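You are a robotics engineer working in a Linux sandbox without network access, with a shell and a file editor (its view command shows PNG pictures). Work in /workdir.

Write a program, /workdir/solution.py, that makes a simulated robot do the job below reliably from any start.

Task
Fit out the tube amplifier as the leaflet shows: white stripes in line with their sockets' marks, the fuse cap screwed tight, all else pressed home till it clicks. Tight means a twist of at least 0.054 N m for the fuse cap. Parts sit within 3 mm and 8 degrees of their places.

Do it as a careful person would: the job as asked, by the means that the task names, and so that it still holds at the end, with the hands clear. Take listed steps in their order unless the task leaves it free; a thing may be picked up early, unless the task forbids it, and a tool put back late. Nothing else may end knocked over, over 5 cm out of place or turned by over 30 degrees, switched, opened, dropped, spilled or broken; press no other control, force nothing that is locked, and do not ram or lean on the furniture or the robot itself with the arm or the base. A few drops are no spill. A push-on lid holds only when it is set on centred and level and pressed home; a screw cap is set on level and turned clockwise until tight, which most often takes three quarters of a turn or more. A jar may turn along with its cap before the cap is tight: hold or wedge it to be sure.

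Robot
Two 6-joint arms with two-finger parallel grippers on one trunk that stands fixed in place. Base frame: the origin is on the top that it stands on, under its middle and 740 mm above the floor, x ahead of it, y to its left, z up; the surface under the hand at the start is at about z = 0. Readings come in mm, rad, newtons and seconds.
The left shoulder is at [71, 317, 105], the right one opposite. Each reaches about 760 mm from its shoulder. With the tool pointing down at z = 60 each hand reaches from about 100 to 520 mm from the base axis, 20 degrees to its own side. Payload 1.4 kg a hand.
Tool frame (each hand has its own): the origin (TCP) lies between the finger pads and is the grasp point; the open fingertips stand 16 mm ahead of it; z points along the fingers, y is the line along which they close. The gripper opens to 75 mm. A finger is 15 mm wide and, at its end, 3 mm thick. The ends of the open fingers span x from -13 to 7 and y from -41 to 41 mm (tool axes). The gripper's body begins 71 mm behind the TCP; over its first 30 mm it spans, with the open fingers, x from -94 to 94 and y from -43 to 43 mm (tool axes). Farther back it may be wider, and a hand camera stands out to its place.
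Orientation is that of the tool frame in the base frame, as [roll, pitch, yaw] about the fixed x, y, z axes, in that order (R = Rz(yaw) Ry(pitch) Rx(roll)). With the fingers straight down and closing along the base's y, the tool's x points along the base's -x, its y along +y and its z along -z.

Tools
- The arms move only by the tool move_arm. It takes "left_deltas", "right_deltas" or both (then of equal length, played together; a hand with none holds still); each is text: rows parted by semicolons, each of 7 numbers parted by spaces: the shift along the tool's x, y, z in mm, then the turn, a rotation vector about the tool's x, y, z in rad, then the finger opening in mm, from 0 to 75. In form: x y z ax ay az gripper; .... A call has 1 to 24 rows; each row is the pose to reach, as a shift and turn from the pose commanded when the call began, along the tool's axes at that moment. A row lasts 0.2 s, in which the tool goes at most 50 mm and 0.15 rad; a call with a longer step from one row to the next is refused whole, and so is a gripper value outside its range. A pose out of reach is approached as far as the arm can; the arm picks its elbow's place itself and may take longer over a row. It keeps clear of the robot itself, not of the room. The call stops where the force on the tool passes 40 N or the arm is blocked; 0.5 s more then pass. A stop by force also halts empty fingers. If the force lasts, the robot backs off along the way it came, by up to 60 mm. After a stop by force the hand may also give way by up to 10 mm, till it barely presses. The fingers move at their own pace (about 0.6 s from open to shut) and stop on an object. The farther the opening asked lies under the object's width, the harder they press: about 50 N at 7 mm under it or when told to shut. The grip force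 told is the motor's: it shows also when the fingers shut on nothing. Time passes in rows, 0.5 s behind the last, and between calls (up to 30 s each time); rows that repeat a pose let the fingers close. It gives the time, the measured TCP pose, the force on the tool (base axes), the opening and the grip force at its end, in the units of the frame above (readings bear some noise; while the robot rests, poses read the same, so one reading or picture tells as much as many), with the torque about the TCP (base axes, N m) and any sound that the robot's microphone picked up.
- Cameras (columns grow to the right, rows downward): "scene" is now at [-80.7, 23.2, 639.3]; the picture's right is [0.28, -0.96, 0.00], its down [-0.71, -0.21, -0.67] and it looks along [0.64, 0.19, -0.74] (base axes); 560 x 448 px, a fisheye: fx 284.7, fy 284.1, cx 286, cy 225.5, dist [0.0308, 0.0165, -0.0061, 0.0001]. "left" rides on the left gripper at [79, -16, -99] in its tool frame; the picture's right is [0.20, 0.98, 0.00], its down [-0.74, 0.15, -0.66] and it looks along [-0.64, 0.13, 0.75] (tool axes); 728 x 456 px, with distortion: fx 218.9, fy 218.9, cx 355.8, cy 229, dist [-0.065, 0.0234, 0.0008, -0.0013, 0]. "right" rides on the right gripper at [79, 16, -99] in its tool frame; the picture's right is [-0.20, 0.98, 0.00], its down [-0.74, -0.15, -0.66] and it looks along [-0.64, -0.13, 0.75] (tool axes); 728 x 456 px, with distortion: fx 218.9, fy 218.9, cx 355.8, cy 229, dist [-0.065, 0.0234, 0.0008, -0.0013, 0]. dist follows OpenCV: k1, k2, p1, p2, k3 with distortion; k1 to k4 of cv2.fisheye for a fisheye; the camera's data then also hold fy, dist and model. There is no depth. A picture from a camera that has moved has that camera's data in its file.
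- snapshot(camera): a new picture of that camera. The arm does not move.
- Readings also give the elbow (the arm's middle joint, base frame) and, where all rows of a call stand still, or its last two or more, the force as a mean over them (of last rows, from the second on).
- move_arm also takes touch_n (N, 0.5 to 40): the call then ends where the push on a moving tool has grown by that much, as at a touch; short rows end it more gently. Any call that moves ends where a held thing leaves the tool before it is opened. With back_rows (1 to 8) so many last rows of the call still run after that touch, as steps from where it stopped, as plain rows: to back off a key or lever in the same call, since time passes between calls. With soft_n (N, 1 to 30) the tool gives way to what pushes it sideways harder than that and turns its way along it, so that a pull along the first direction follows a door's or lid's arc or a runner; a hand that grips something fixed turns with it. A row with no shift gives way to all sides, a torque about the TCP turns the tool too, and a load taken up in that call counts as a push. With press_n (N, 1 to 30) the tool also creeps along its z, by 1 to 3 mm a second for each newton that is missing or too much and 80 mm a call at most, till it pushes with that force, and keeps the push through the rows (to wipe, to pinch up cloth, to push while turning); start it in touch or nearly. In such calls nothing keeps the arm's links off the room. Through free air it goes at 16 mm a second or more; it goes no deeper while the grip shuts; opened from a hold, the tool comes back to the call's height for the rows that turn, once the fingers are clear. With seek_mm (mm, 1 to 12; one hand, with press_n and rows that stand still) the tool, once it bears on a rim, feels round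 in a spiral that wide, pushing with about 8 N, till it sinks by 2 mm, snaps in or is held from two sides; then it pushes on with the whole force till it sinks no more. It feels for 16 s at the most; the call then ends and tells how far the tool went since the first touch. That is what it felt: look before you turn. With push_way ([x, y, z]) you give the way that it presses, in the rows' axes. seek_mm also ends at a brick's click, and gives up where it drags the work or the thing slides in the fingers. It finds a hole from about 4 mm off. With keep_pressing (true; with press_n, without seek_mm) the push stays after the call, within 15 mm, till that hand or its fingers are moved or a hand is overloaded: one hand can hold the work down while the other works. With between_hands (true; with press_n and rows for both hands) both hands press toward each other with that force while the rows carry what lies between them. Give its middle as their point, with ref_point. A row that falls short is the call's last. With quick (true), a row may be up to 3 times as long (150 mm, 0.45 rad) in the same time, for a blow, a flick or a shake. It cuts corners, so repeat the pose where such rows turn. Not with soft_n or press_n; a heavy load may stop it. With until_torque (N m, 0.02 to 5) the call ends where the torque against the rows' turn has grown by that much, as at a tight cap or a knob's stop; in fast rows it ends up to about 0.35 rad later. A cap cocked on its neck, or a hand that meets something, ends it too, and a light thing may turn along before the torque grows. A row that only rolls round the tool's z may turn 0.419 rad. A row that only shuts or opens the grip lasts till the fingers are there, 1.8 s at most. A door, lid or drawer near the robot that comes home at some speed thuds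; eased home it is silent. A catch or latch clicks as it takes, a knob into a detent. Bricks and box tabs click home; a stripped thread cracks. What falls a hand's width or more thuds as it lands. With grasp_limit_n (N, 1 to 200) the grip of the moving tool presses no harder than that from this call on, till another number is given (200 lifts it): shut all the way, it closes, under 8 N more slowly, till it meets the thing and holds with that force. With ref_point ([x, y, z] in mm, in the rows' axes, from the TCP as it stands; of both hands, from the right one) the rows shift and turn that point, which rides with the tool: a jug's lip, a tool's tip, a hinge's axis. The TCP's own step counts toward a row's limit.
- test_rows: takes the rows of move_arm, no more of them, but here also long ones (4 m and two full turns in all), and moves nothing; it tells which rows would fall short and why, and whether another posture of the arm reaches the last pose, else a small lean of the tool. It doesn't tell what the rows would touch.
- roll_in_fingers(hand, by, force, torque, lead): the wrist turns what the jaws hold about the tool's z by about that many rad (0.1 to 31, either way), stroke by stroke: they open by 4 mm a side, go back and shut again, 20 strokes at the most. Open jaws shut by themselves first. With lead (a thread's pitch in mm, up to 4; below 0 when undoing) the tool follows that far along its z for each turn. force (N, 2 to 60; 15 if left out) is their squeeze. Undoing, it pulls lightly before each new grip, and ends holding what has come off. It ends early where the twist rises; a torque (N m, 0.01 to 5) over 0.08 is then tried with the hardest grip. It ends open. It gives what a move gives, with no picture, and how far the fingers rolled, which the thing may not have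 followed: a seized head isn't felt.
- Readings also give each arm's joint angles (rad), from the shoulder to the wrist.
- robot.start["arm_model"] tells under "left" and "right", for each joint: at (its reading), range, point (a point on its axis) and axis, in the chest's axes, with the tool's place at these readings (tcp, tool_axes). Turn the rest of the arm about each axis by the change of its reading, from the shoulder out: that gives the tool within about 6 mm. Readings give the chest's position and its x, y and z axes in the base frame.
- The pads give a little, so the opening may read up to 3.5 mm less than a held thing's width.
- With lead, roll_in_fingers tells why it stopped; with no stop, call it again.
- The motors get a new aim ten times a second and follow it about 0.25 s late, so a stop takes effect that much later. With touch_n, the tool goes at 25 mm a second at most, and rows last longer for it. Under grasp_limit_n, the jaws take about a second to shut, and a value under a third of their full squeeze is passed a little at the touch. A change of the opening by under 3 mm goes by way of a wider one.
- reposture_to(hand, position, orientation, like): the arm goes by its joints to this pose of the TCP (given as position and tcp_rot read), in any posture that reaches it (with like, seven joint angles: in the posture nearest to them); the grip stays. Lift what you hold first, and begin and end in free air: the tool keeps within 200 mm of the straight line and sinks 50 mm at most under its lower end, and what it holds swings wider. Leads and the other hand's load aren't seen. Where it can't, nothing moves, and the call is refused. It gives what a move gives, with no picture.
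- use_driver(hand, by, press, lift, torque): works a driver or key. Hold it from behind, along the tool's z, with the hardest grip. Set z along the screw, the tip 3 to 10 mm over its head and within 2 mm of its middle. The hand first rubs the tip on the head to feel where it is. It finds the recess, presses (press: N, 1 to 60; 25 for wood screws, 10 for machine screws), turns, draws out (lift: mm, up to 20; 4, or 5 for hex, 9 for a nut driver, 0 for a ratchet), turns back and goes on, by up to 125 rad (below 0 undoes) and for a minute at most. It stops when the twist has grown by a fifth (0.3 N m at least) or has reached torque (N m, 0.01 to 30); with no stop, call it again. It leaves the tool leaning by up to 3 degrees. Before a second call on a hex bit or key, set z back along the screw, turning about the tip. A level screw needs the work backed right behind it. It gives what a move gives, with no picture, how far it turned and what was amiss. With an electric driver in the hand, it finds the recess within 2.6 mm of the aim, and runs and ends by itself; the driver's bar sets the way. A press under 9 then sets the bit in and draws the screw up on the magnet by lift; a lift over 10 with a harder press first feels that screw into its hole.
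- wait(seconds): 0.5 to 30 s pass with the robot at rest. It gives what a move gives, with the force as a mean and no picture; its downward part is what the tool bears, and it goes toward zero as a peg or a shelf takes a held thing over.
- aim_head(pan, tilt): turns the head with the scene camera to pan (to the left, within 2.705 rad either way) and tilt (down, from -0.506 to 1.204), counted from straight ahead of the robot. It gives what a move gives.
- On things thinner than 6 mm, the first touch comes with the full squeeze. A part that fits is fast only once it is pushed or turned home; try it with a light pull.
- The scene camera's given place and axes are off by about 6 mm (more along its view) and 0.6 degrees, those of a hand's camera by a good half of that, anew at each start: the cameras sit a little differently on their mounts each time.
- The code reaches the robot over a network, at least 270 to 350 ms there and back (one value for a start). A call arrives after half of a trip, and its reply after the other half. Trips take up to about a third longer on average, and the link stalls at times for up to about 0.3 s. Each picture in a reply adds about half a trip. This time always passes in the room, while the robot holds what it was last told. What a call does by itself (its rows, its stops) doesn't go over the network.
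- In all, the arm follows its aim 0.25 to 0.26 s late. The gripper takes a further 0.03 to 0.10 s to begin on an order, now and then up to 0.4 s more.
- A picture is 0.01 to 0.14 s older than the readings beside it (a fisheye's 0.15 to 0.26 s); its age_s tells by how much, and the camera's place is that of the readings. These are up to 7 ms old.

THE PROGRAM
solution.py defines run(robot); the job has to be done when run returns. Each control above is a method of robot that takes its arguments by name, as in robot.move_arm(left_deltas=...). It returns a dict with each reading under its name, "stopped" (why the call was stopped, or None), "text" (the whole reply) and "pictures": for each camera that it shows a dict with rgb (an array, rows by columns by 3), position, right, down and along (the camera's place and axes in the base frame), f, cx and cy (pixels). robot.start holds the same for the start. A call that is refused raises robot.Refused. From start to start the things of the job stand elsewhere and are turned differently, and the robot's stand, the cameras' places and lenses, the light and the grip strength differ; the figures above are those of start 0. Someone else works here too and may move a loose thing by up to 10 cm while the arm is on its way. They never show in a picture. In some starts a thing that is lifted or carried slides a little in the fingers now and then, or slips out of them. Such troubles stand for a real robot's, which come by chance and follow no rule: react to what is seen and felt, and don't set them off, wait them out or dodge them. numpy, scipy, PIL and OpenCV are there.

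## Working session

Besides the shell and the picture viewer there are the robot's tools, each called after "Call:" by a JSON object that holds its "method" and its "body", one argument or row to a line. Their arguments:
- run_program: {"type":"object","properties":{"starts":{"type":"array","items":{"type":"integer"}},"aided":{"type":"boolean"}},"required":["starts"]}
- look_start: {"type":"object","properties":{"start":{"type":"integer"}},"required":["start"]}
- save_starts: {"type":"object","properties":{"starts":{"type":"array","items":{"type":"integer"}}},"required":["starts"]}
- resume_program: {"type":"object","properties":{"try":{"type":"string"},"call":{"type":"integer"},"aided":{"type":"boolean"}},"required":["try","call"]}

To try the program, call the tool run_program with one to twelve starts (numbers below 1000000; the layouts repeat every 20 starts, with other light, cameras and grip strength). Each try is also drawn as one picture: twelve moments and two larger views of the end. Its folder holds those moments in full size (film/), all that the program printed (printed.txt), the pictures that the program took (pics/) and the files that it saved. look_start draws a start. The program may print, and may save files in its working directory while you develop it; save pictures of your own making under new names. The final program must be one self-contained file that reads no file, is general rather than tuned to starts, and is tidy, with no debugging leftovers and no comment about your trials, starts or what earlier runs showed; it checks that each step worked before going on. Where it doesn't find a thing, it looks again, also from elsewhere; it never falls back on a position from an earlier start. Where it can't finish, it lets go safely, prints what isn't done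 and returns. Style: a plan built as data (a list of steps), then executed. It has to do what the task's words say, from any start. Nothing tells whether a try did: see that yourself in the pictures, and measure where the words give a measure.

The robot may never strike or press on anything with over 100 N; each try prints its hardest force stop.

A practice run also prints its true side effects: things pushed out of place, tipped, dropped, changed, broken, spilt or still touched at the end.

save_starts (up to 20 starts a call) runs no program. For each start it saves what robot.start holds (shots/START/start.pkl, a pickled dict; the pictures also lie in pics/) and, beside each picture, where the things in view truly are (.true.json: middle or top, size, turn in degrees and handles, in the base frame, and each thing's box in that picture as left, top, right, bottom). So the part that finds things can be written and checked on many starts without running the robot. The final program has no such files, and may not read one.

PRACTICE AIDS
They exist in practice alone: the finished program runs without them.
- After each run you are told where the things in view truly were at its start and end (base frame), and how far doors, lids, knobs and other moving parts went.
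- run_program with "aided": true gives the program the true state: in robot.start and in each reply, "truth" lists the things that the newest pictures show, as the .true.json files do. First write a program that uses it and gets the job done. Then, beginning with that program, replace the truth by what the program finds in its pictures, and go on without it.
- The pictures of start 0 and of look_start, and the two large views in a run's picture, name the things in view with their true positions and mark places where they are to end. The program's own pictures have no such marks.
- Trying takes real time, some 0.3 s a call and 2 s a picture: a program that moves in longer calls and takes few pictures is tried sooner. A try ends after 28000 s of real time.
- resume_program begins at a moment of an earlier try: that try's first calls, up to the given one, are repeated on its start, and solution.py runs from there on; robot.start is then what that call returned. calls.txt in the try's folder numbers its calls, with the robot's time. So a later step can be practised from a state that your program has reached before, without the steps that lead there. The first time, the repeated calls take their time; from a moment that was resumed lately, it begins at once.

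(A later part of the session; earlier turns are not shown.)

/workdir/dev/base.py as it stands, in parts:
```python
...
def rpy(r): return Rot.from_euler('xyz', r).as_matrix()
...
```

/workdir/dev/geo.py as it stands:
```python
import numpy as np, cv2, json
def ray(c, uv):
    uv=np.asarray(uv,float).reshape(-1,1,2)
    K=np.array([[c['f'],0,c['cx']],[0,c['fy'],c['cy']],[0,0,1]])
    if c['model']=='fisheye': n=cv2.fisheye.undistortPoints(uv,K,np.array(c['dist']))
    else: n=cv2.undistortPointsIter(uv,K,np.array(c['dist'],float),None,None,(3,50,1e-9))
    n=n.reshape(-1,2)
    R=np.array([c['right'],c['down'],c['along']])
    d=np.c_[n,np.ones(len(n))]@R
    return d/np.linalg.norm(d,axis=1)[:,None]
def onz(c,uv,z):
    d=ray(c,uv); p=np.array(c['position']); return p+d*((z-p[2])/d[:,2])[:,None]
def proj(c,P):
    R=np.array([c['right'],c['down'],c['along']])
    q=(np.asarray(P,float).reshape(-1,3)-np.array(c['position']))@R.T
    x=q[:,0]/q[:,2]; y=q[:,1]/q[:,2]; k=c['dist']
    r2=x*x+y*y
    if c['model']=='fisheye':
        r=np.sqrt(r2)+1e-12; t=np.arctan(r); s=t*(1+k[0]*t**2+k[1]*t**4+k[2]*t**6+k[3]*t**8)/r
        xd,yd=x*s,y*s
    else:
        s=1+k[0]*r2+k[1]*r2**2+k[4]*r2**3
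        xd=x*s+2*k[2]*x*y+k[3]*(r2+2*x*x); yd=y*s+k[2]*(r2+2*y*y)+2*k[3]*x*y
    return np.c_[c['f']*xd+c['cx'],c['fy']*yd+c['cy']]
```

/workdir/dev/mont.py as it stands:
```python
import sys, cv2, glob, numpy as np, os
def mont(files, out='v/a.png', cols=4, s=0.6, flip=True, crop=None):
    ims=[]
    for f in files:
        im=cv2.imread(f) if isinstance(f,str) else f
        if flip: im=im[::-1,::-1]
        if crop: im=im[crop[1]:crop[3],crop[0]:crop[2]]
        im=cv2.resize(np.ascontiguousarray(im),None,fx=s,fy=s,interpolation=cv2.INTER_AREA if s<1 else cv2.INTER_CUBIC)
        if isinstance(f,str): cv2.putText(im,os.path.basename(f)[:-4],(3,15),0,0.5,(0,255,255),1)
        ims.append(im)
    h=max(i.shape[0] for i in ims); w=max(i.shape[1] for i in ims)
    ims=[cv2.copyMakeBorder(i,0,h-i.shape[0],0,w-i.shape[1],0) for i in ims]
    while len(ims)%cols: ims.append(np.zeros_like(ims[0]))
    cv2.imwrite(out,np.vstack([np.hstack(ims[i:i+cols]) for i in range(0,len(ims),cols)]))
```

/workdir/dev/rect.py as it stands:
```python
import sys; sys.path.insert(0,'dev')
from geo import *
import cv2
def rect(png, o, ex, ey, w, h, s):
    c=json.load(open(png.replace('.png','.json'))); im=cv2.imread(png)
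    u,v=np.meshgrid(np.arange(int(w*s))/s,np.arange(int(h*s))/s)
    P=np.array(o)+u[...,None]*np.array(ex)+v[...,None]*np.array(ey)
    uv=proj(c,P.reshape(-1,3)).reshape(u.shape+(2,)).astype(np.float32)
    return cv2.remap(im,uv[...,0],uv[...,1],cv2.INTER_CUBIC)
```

View /workdir/v/a.png

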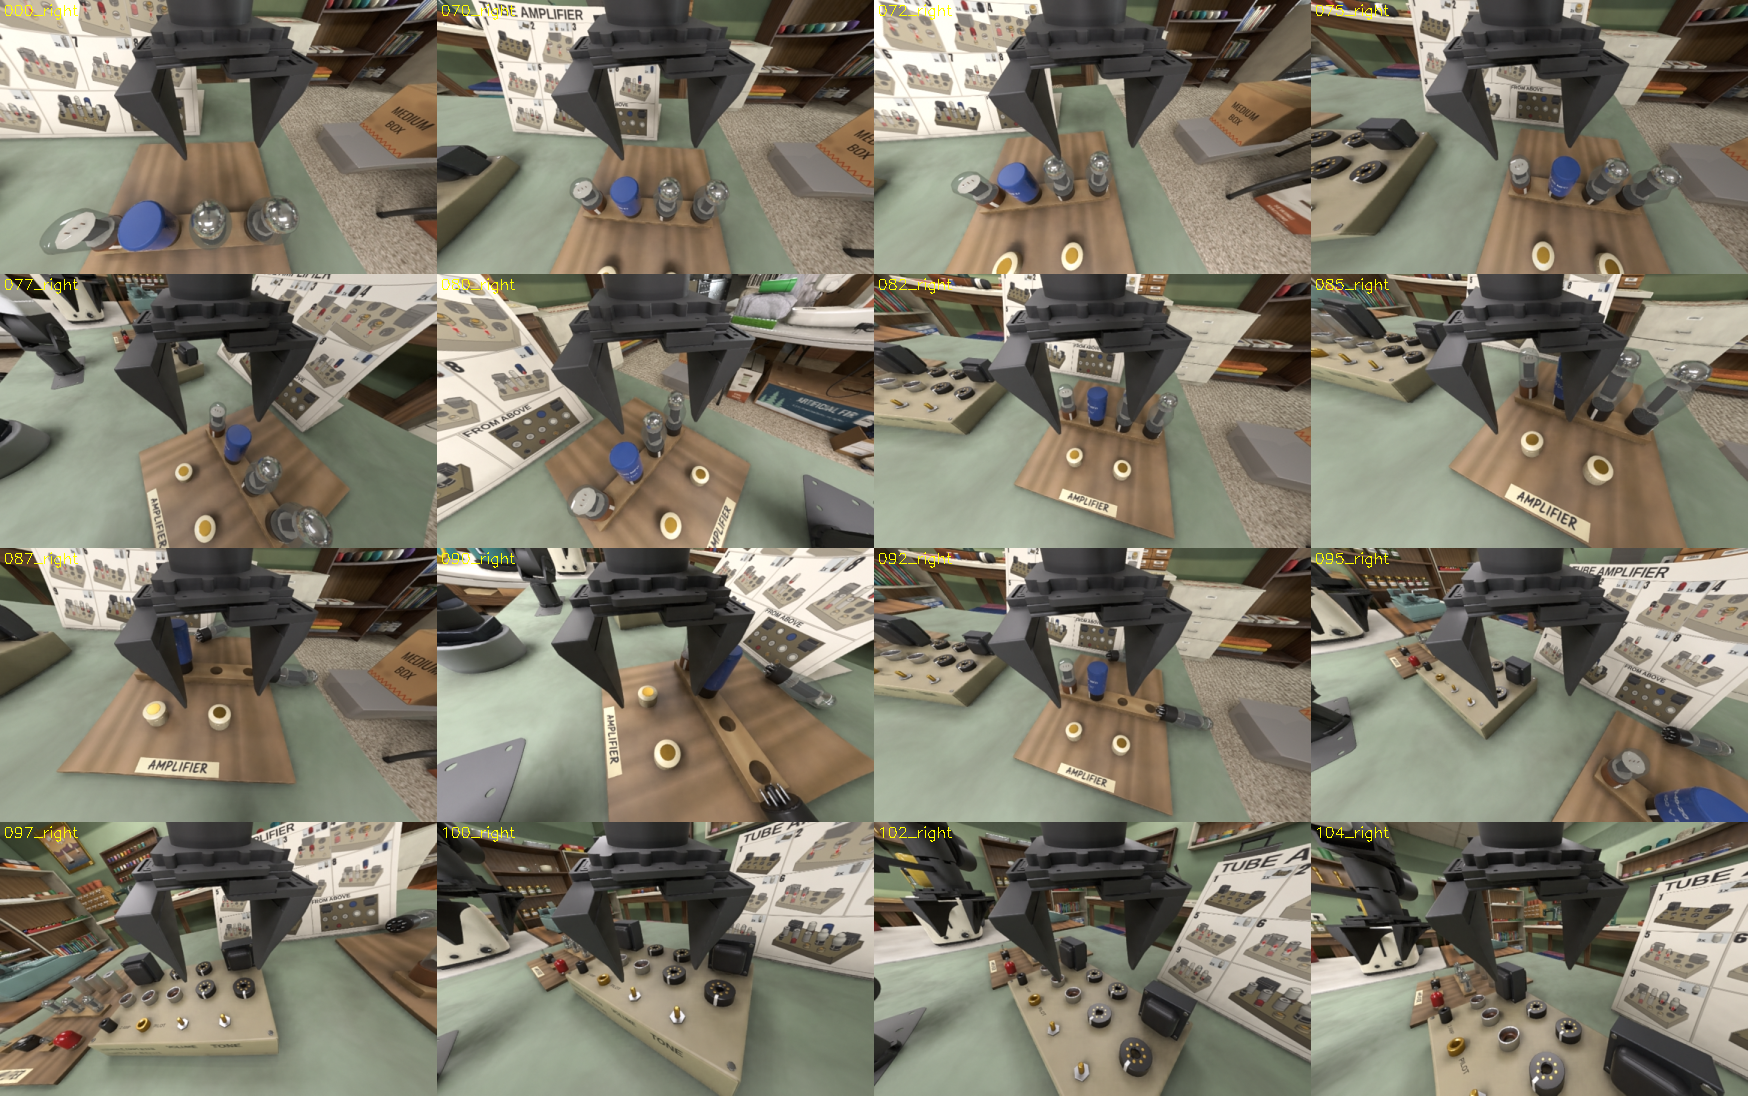

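View /workdir/v/b.png

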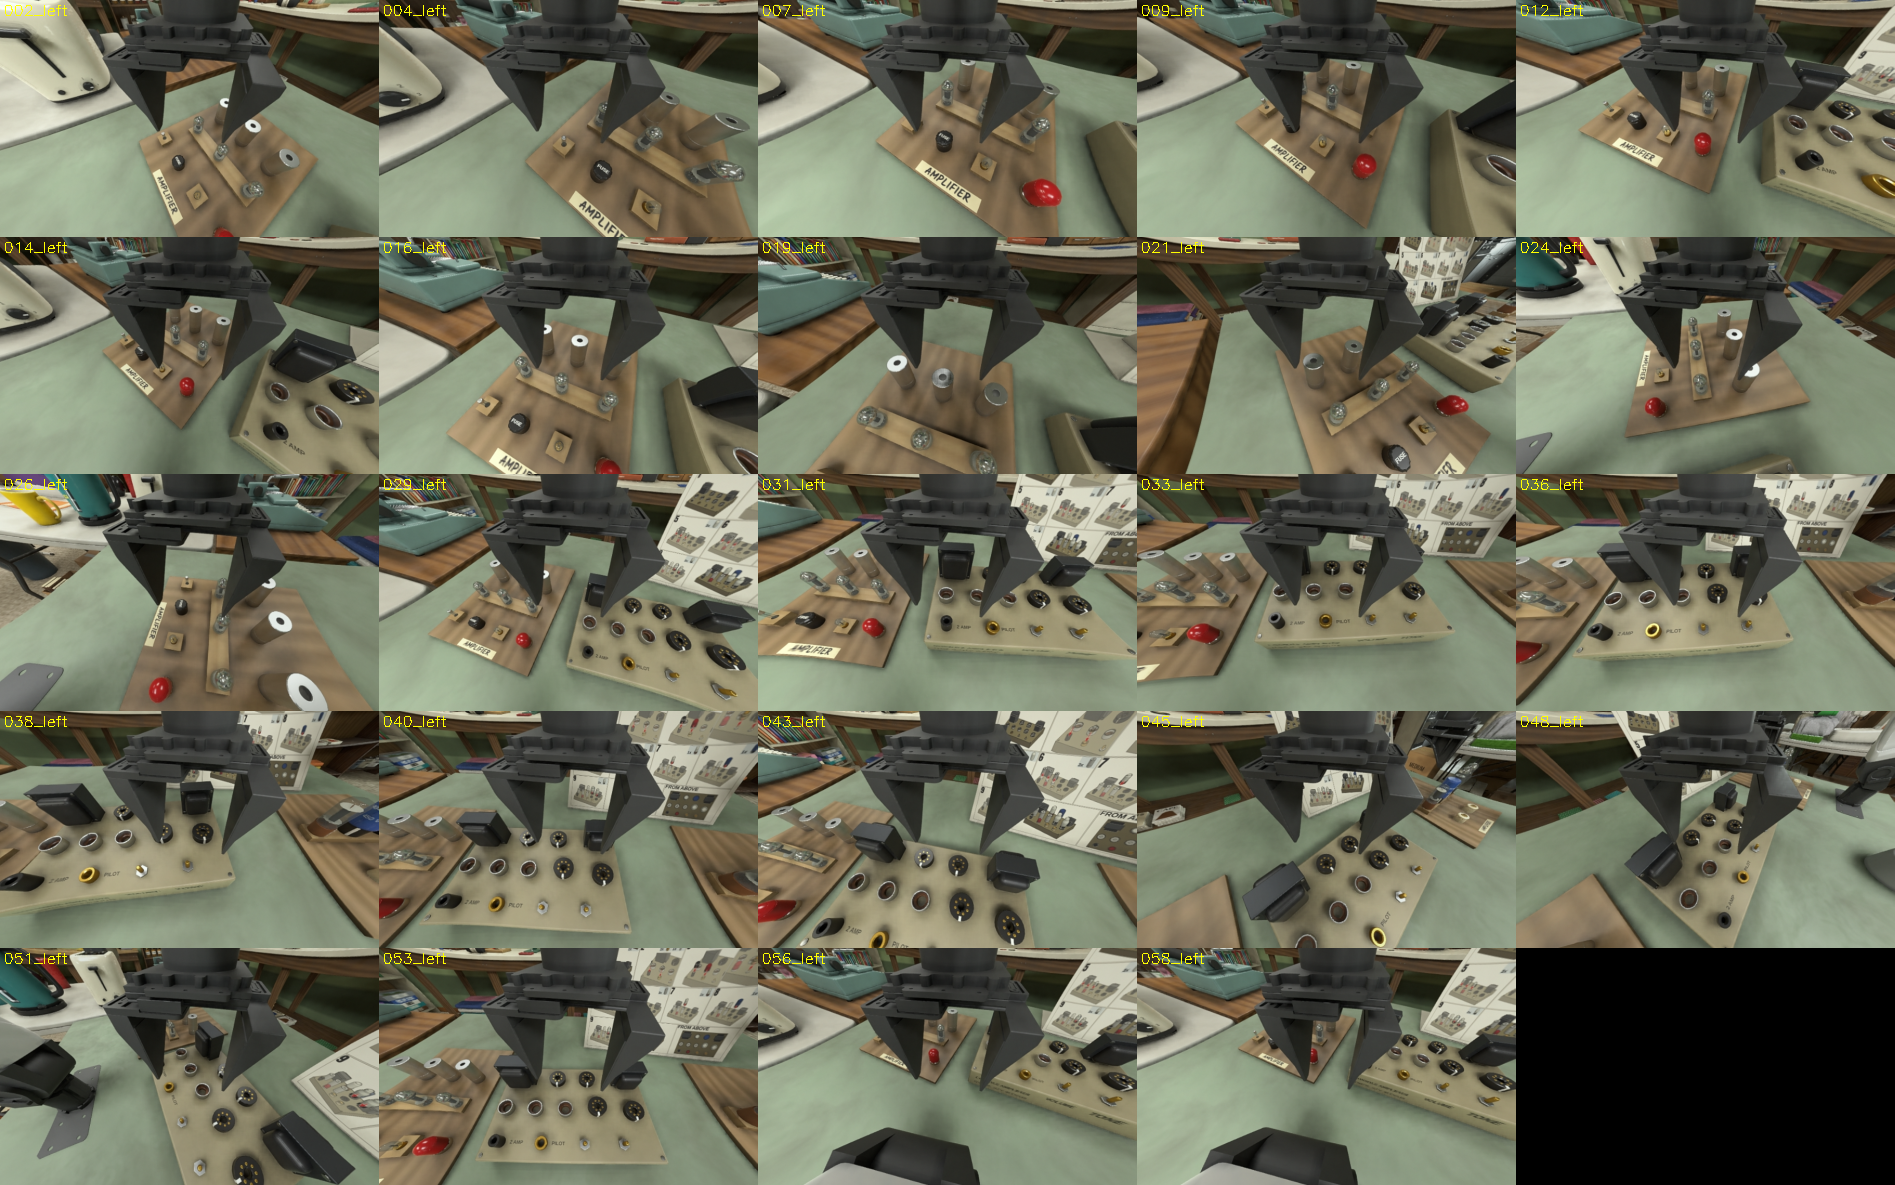

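```bash
cd /workdir; ls runs/004_start7/film; python3 -c "
exec(open('dev/mont.py').read())
fs=sorted(glob.glob('runs/004_start7/film/*.png'))
print(cv2.imread(fs[0]).shape)
mont([fs[1],fs[4],fs[7],fs[8],fs[9],fs[11]],'v/a.png',3,1.4,flip=False,crop=(100,30,560,400))
mont(['runs/004_start7/pics/102_right.png','runs/004_start7/pics/077_right.png'],'v/b.png',2,3,crop=(0,30,250,260))
"
```

```text
00_0s.png
01_11s.png
02_25s.png
03_38s.png
04_49s.png
05_61s.png
06_67s.png
07_79s.png
08_93s.png
09_105s.png
10_118s.png
11_129s.png
(400, 640, 3)
```

View /workdir/v/a.png

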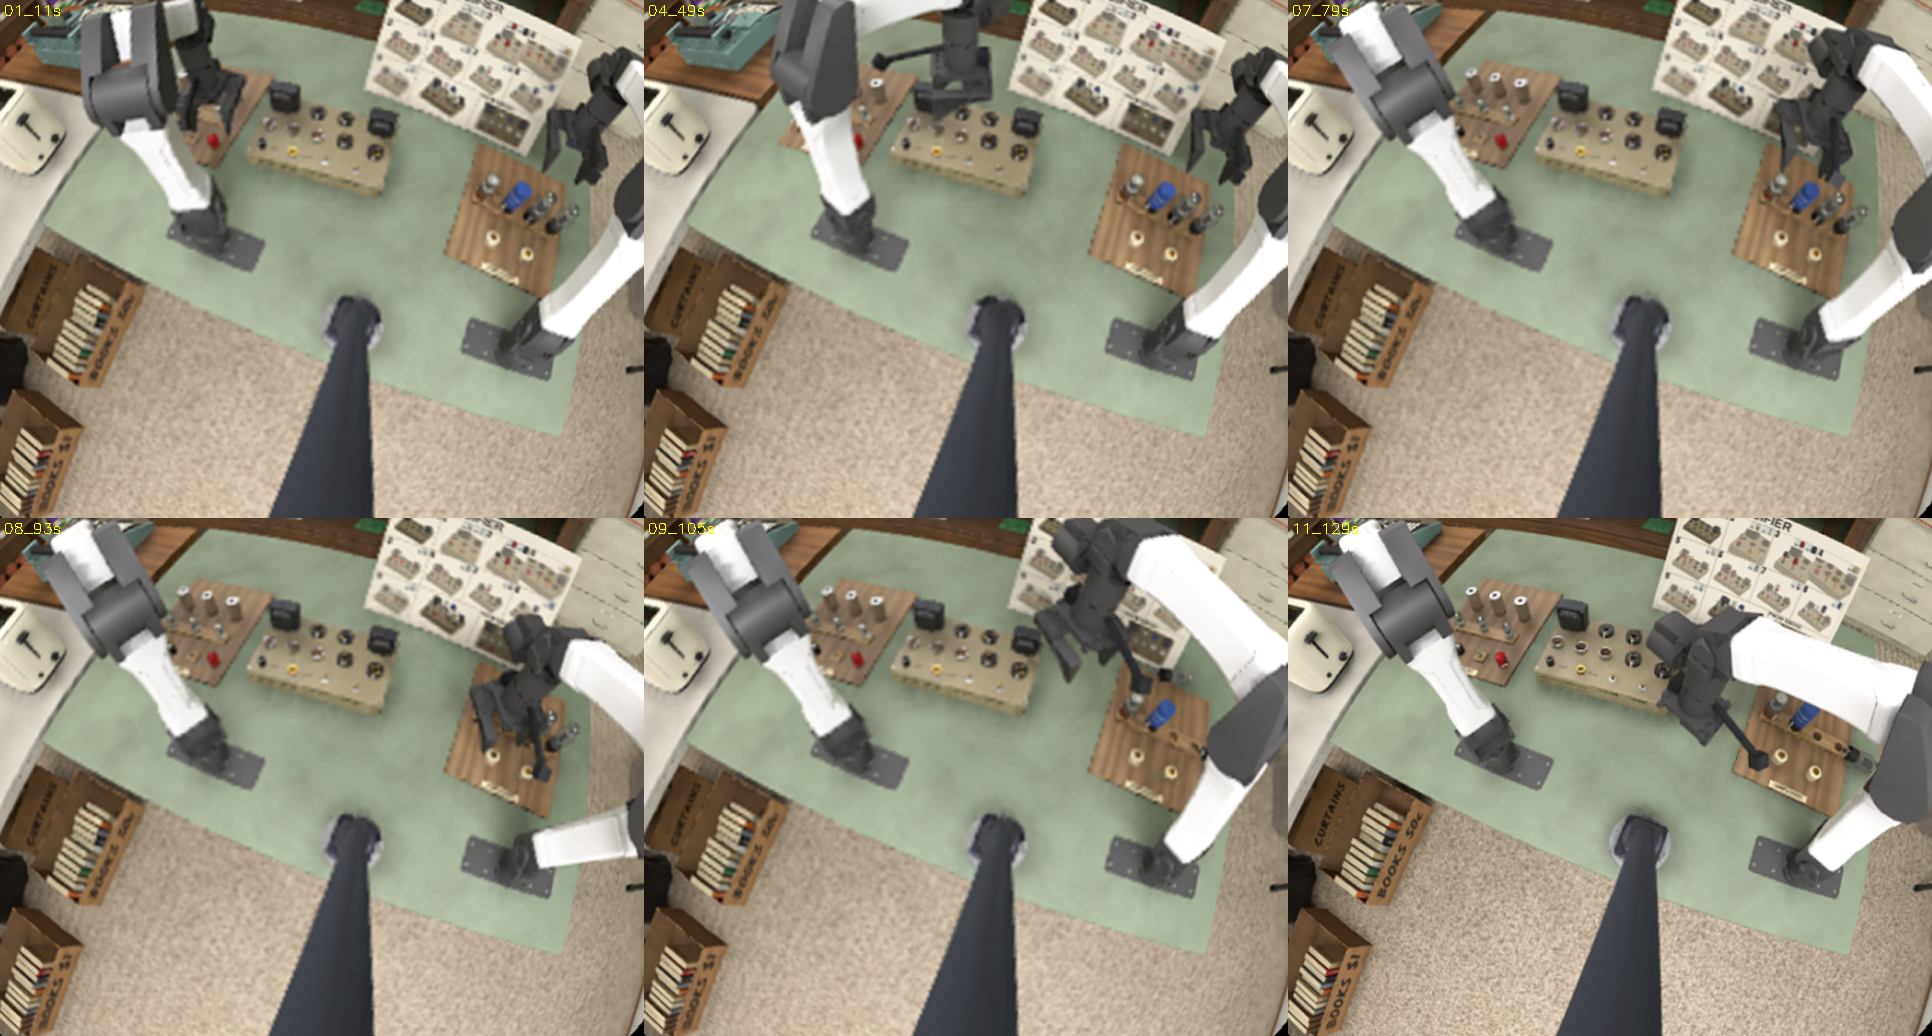

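View /workdir/v/b.png

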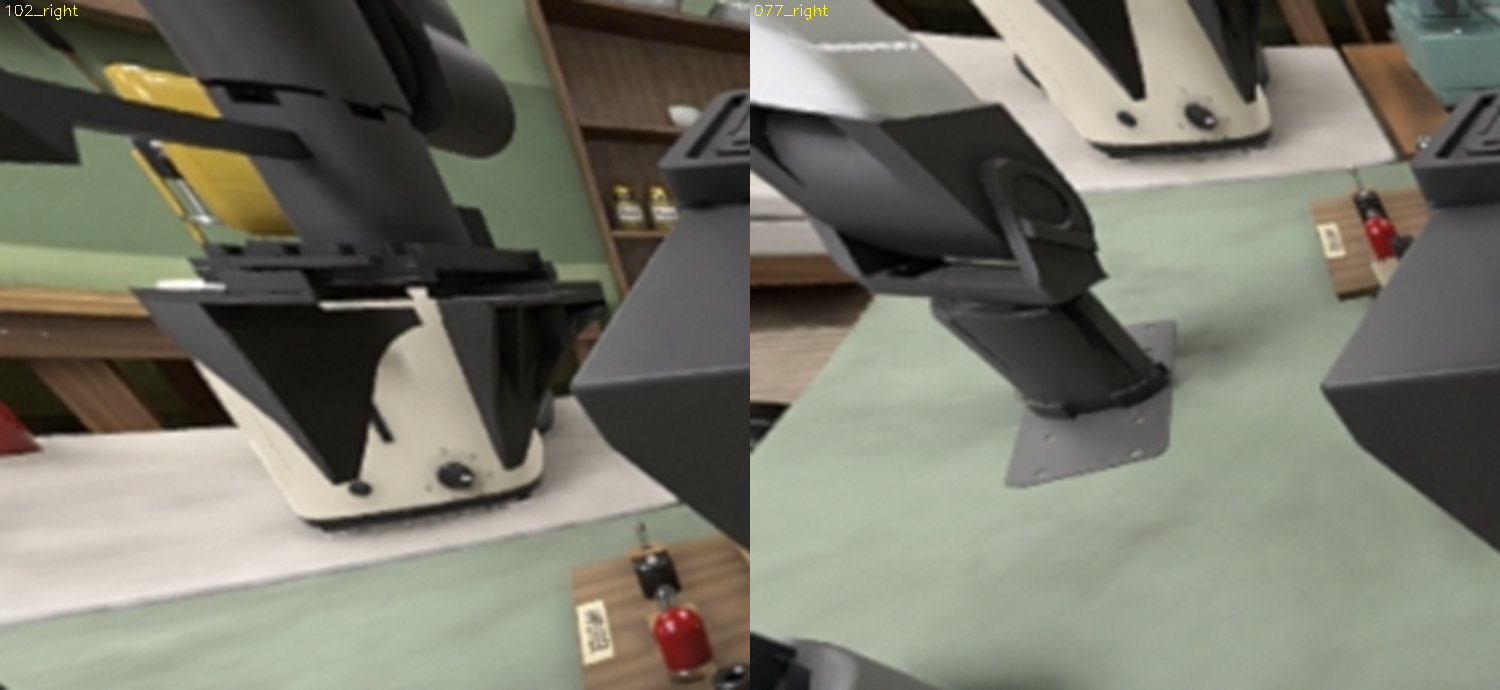

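```bash
cd /workdir; ls runs/004_start7/pics | grep png | tr '\n' ' '; python3 -c "
exec(open('dev/mont.py').read())
fs=sorted(glob.glob('runs/004_start7/pics/*right.png'))[-5:]
ims=[np.clip((cv2.imread(f)/255.)**0.6*255,0,255).astype(np.uint8) for f in fs]
mont([ims[0],ims[2],ims[3],ims[4]],'v/a.png',2,2.4,crop=(170,60,570,320))
mont(['runs/004_start7/pics/104_right.png'],'v/b.png',1,4,crop=(150,170,600,456))
"
```

```text
000_left.png 000_right.png 000_scene.png 002_left.png 004_left.png 007_left.png 009_left.png 012_left.png 014_left.png 016_left.png 019_left.png 021_left.png 024_left.png 026_left.png 029_left.png 031_left.png 033_left.png 036_left.png 038_left.png 040_left.png 043_left.png 045_left.png 048_left.png 051_left.png 053_left.png 056_left.png 058_left.png 060_left.png 063_left.png 065_left.png 068_left.png 070_right.png 072_right.png 075_right.png 077_right.png 080_right.png 082_right.png 085_right.png 087_right.png 090_right.png 092_right.png 095_right.png 097_right.png 100_right.png 102_right.png 104_right.png 107_right.png 109_right.png 111_right.png 114_right.png 116_right.png 118_right.png 
```

View /workdir/v/a.png

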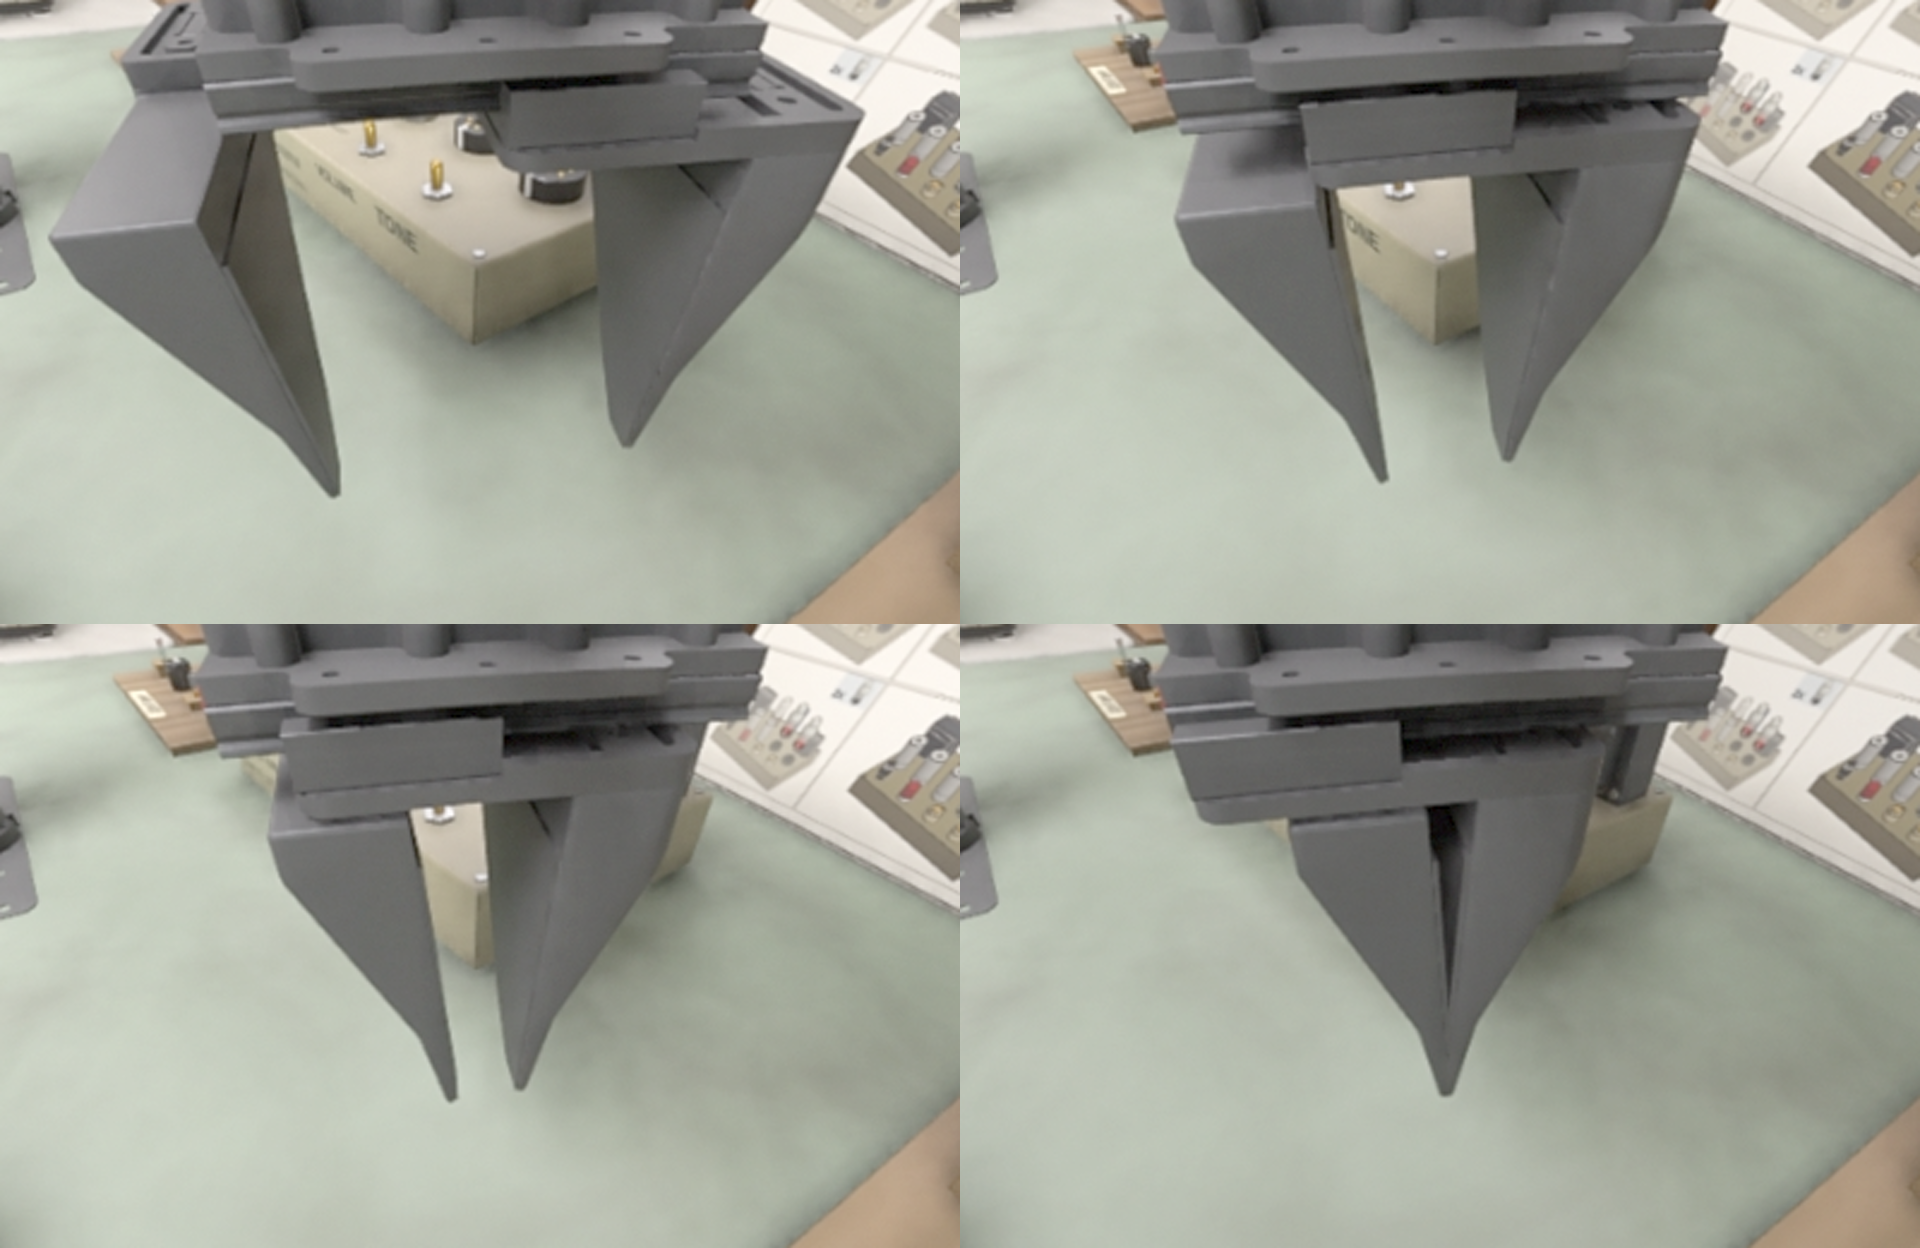

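View /workdir/v/b.png

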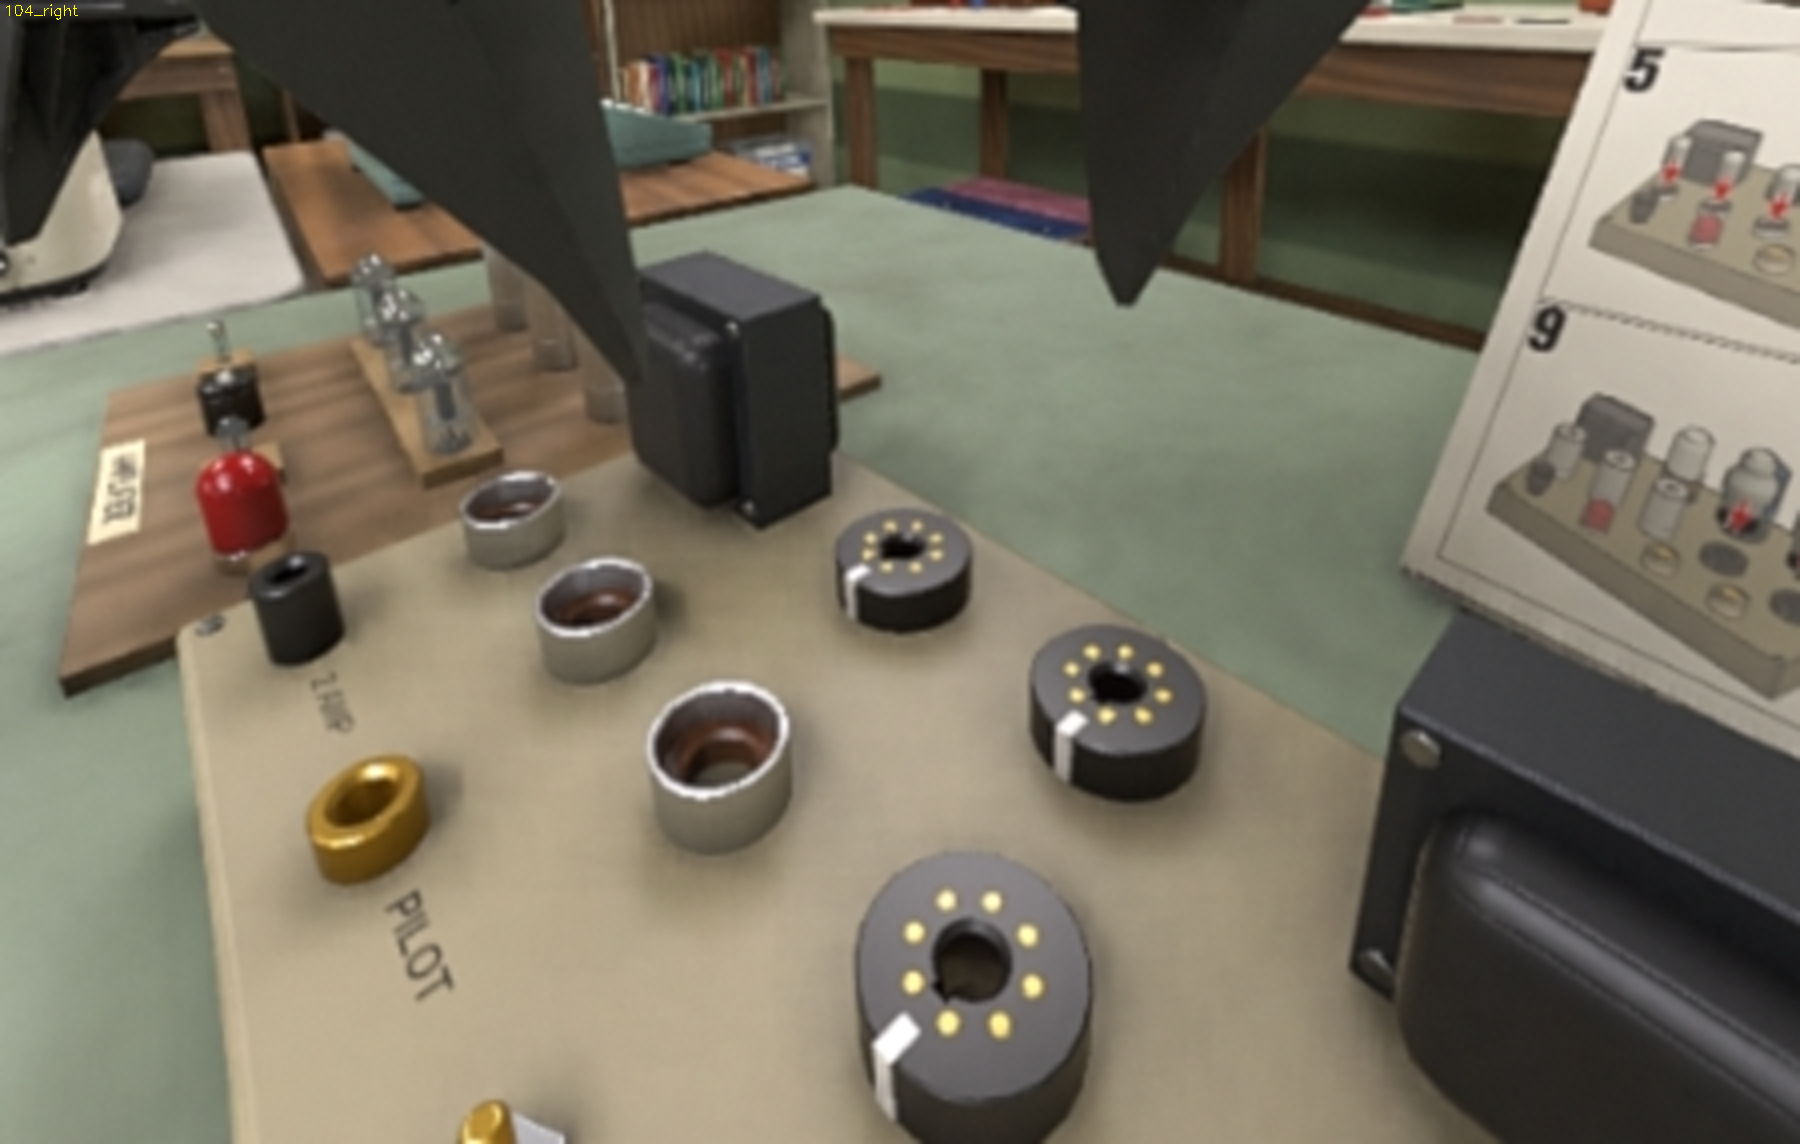

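```bash
cd /workdir; python3 -c "
exec(open('dev/rect.py').read())
np.set_printoptions(precision=1,suppress=True)
c=json.load(open('shots/0/pics/000_scene.json'))
for h in [0,40,45,50]:
    print(h,onz(c,[[220.1,270.9],[328.4,296.6],[327.1,304.1]],h)-[326,152,0])
def grid(im,s,x0,y0,st=20):
    for y in range(-300,301,st):
        u=int((y0-y)*s)
        if 0<=u<im.shape[1]: cv2.line(im,(u,0),(u,8),(0,255,255),1); cv2.putText(im,str(y),(u-10,20),0,0.35,(0,255,255),1)
    for x in range(-300,301,st):
        v=int((x0-x)*s)
        if 0<=v<im.shape[0]: cv2.line(im,(0,v),(8,v),(0,255,255),1); cv2.putText(im,str(x),(10,v+4),0,0.35,(0,255,255),1)
    return im
# PnP-free: average scene rectifications over starts in the chassis frame
acc=[]
for s in range(20):
    t=[t for t in json.load(open(f'shots/{s}/pics/000_scene.true.json'))['things'] if 'chassis' in t['name']][0]
    a=np.radians(t['yaw']+90); ex=np.array([np.cos(a),np.sin(a),0]); ey=np.array([-np.sin(a),np.cos(a),0])
    o=np.array([t['centre'][0],t['centre'][1],55])+ex*110+ey*160
    acc.append(rect(f'shots/{s}/pics/000_scene.png',o,-ey,-ex,320,220,4).astype(float))
cv2.imwrite('v/a.png',grid(np.median(acc,0).astype(np.uint8),4,110,160))
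exec(open('dev/mont.py').read())
mont(['runs/004_start7/pics/053_left.png'],'v/b.png',1,4,crop=(170,170,570,430))
"
```

```text
0 [[ -64.5  156.3    0. ]
 [ -57.7 -137.8    0. ]
 [ -79.3 -139.     0. ]]
40 [[ -85.9  138.5   40. ]
 [ -79.5 -137.2   40. ]
 [ -99.8 -138.3   40. ]]
45 [[ -88.6  136.3   45. ]
 [ -82.3 -137.2   45. ]
 [-102.3 -138.2   45. ]]
50 [[ -91.2  134.    50. ]
 [ -85.  -137.1   50. ]
 [-104.9 -138.2   50. ]]
```

View /workdir/v/a.png

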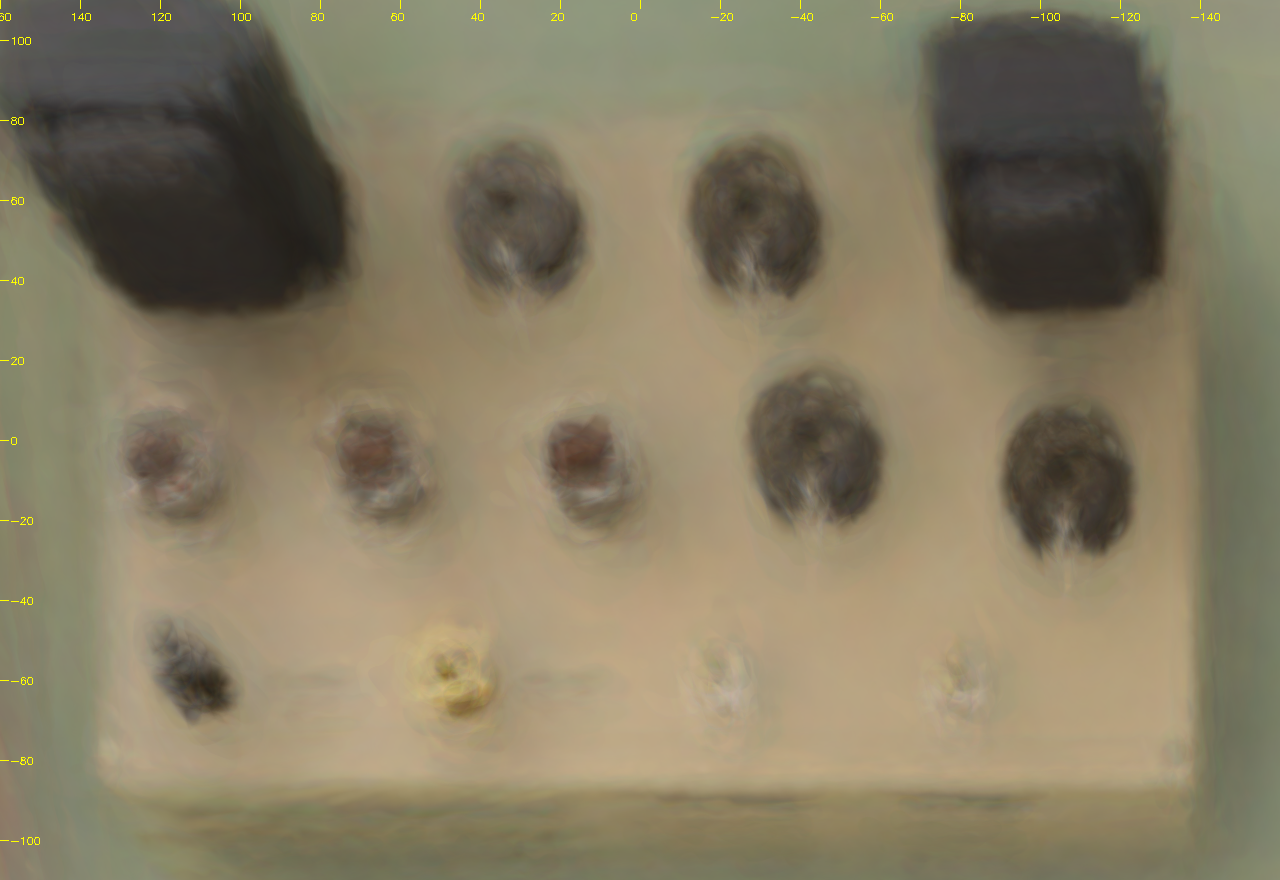

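View /workdir/v/b.png

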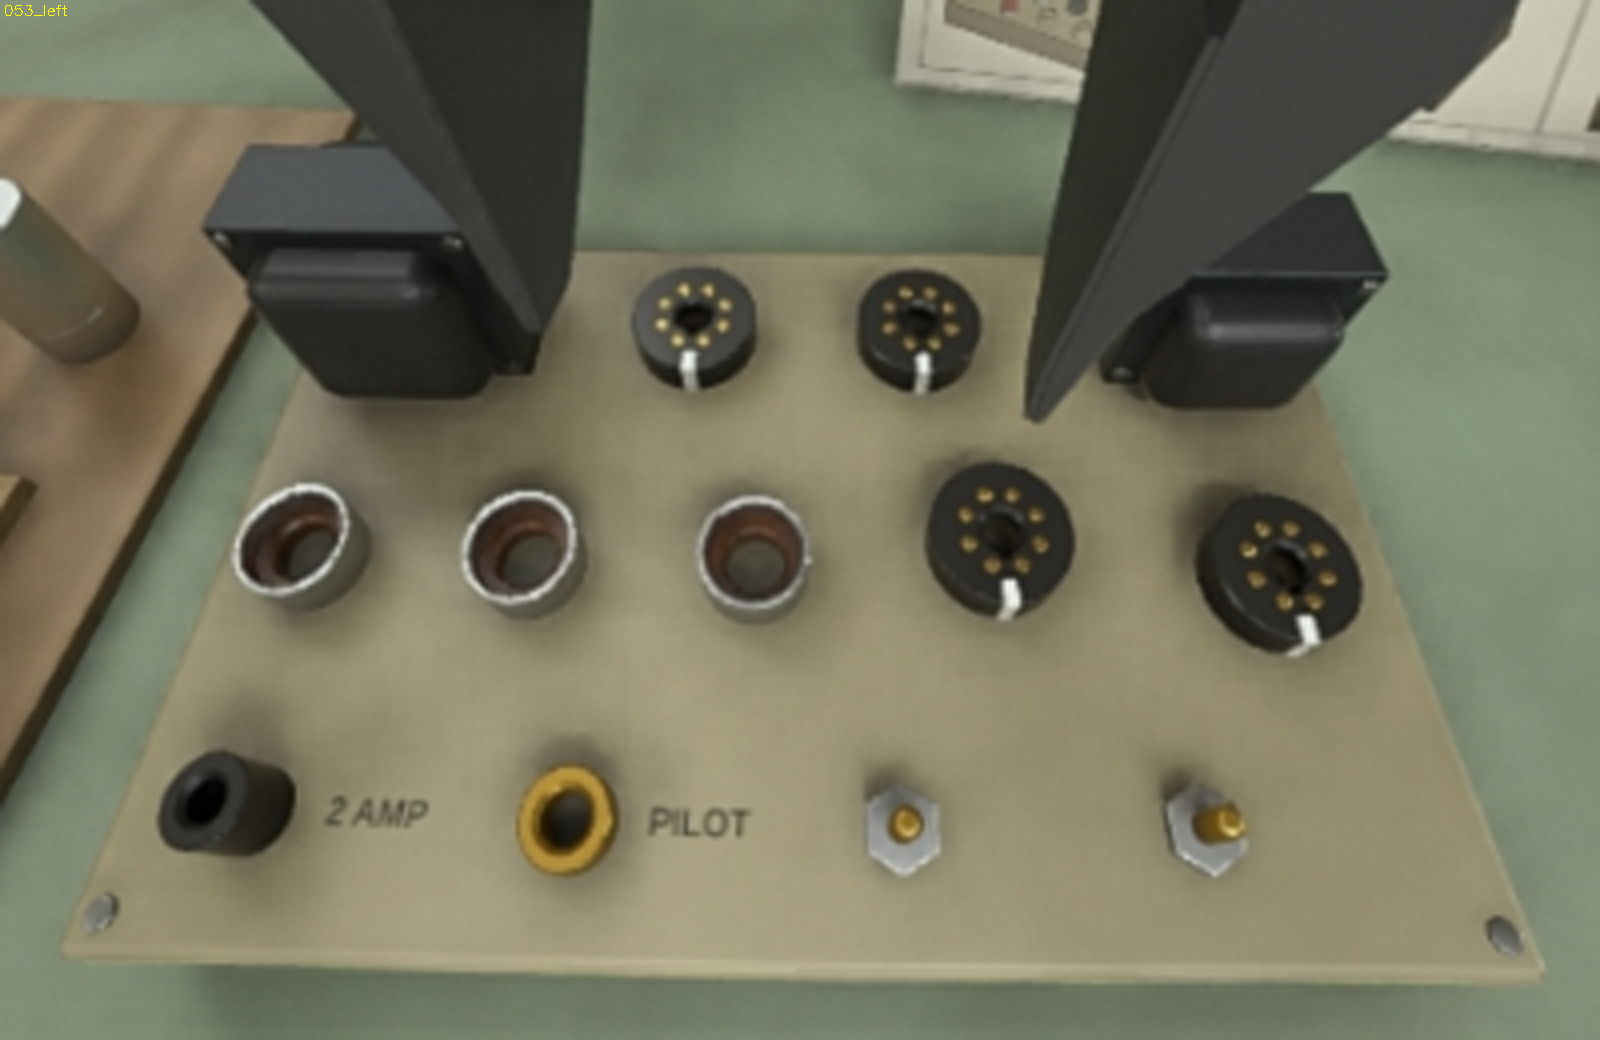

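```bash
cd /workdir; python3 - <<'EOF'
exec(open('dev/base.py').read()); exec(open('dev/geo.py').read())
np.set_printoptions(precision=1,suppress=True)
L=pickle.load(open('runs/004_start7/log.pkl','rb'))
G=[(L[i-1][4],e[4]) for i,e in enumerate(L) if e[0]=='G' and e[1]=='right']
print(G[0][1].keys())
m,r=G[0]; c=dict(r['pictures']['right']); p=np.array(m['right_position']); R=rpy(m['right_tcp_rot'])
c['position']=R.T@(c['position']-p)
for k in ['right','down','along']: c[k]=R.T@c[k]
print(c['position'],np.round([c['right'],c['down'],c['along']],4).tolist(),[g[0]['right_grip_width'] for g in G])
off={75:(0,0),30:(960,0),15:(0,624),0:(960,624)}
def uv(g,p):
    x=(p[0]-off[g][0]+.5)/2.4-.5+170; y=(p[1]-off[g][1]+.5)/2.4-.5+60
    return [727-x,455-y]
def tri(sg,obs):
    A=np.zeros((3,3)); b=np.zeros(3)
    for g,p in obs.items():
        d=ray(c,uv(g,p))[0]; o=c['position']-[0,sg*g/2,0]; M=np.eye(3)-np.outer(d,d); A+=M; b+=M@o
    return np.linalg.solve(A,b)
print('A tip',tri(1,{75:(335,497),30:(1385,482),15:(452,1101),0:(1442,1095)}))
print('A knee',tri(1,{75:(280,433),30:(1345,415),15:(420,1036),0:(1420,1028)}))
print('A low',tri(1,{75:(78,282),30:(1193,265),15:(285,883),0:(1300,873)}))
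print('A up',tri(1,{75:(50,238),30:(1176,218),15:(269,838)}))
print('A inner',tri(1,{75:(224,265),30:(1332,247),15:(417,866),0:(1434,860)}))
print('B tip',tri(-1,{75:(627,447),30:(1507,461),15:(520,1090),0:(1450,1095)}))
print('B knee',tri(-1,{75:(672,377),30:(1545,392),15:(554,1020),0:(1476,1024)}))
print('B low',tri(-1,{75:(811,226),30:(1655,245),0:(1572,876)}))
print('B top',tri(-1,{75:(864,115),30:(1695,118),15:(700,742),0:(1604,743)}))
print('B far',tri(-1,{75:(609,415),30:(1491,425),15:(507,1055)}))
print('B inner',tri(-1,{75:(722,210),30:(1562,222),15:(551,838)}))
def ony(g,p,y):
    d=ray(c,uv(g,p))[0]; return c['position']+d*(y-c['position'][1])/d[1]
for p in [(623,446),(609,415),(601,300),(594,170),(660,372),(722,210),(680,167)]: print(p,ony(75,p,-37.5))
for p in [(340,495),(340,465),(275,130),(224,265)]: print(p,ony(75,p,37.5))
EOF
```

```text
dict_keys(['stopped', 'text', 'taken', 'truth', 'pictures'])
[ 78.4  16.8 -98.3] [[-0.201, 0.9796, 0.0003], [-0.7384, -0.1513, -0.6571], [-0.6436, -0.1324, 0.7538]] [75.2, 50.2, 29.9, 14.9, 0.0]
A tip [ 5.1  2.2 16.1]
A knee [  6.    7.6 -12.8]
A low [  7.5  24.6 -54.2]
A up [  4.9  25.6 -60.1]
A inner [  6.6   4.3 -53.5]
B tip [ 5.3 -0.2 16.1]
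B knee [ 4.5 -6.6 -9.1]
B low [  9.8 -18.7 -49.8]
B top [  5.1 -22.5 -68. ]
B far [-7.4  0.3 17. ]
B inner [  6.5  -1.8 -54.1]
(623, 446) [  3.6 -37.5  17.9]
(609, 415) [ -7.4 -37.5  17.7]
(601, 300) [-26.8 -37.5  -8.6]
(594, 170) [-45.  -37.5 -36.5]
(660, 372) [  7.7 -37.5 -15.3]
(722, 210) [  8.8 -37.5 -54.8]
(680, 167) [ -6.8 -37.5 -54.9]
(340, 495) [ 7.9 37.5 11.2]
(340, 465) [-1.8 37.5 12.6]
(275, 130) [-44.6  37.5 -53. ]
(224, 265) [ 18.2  37.5 -60.8]
```

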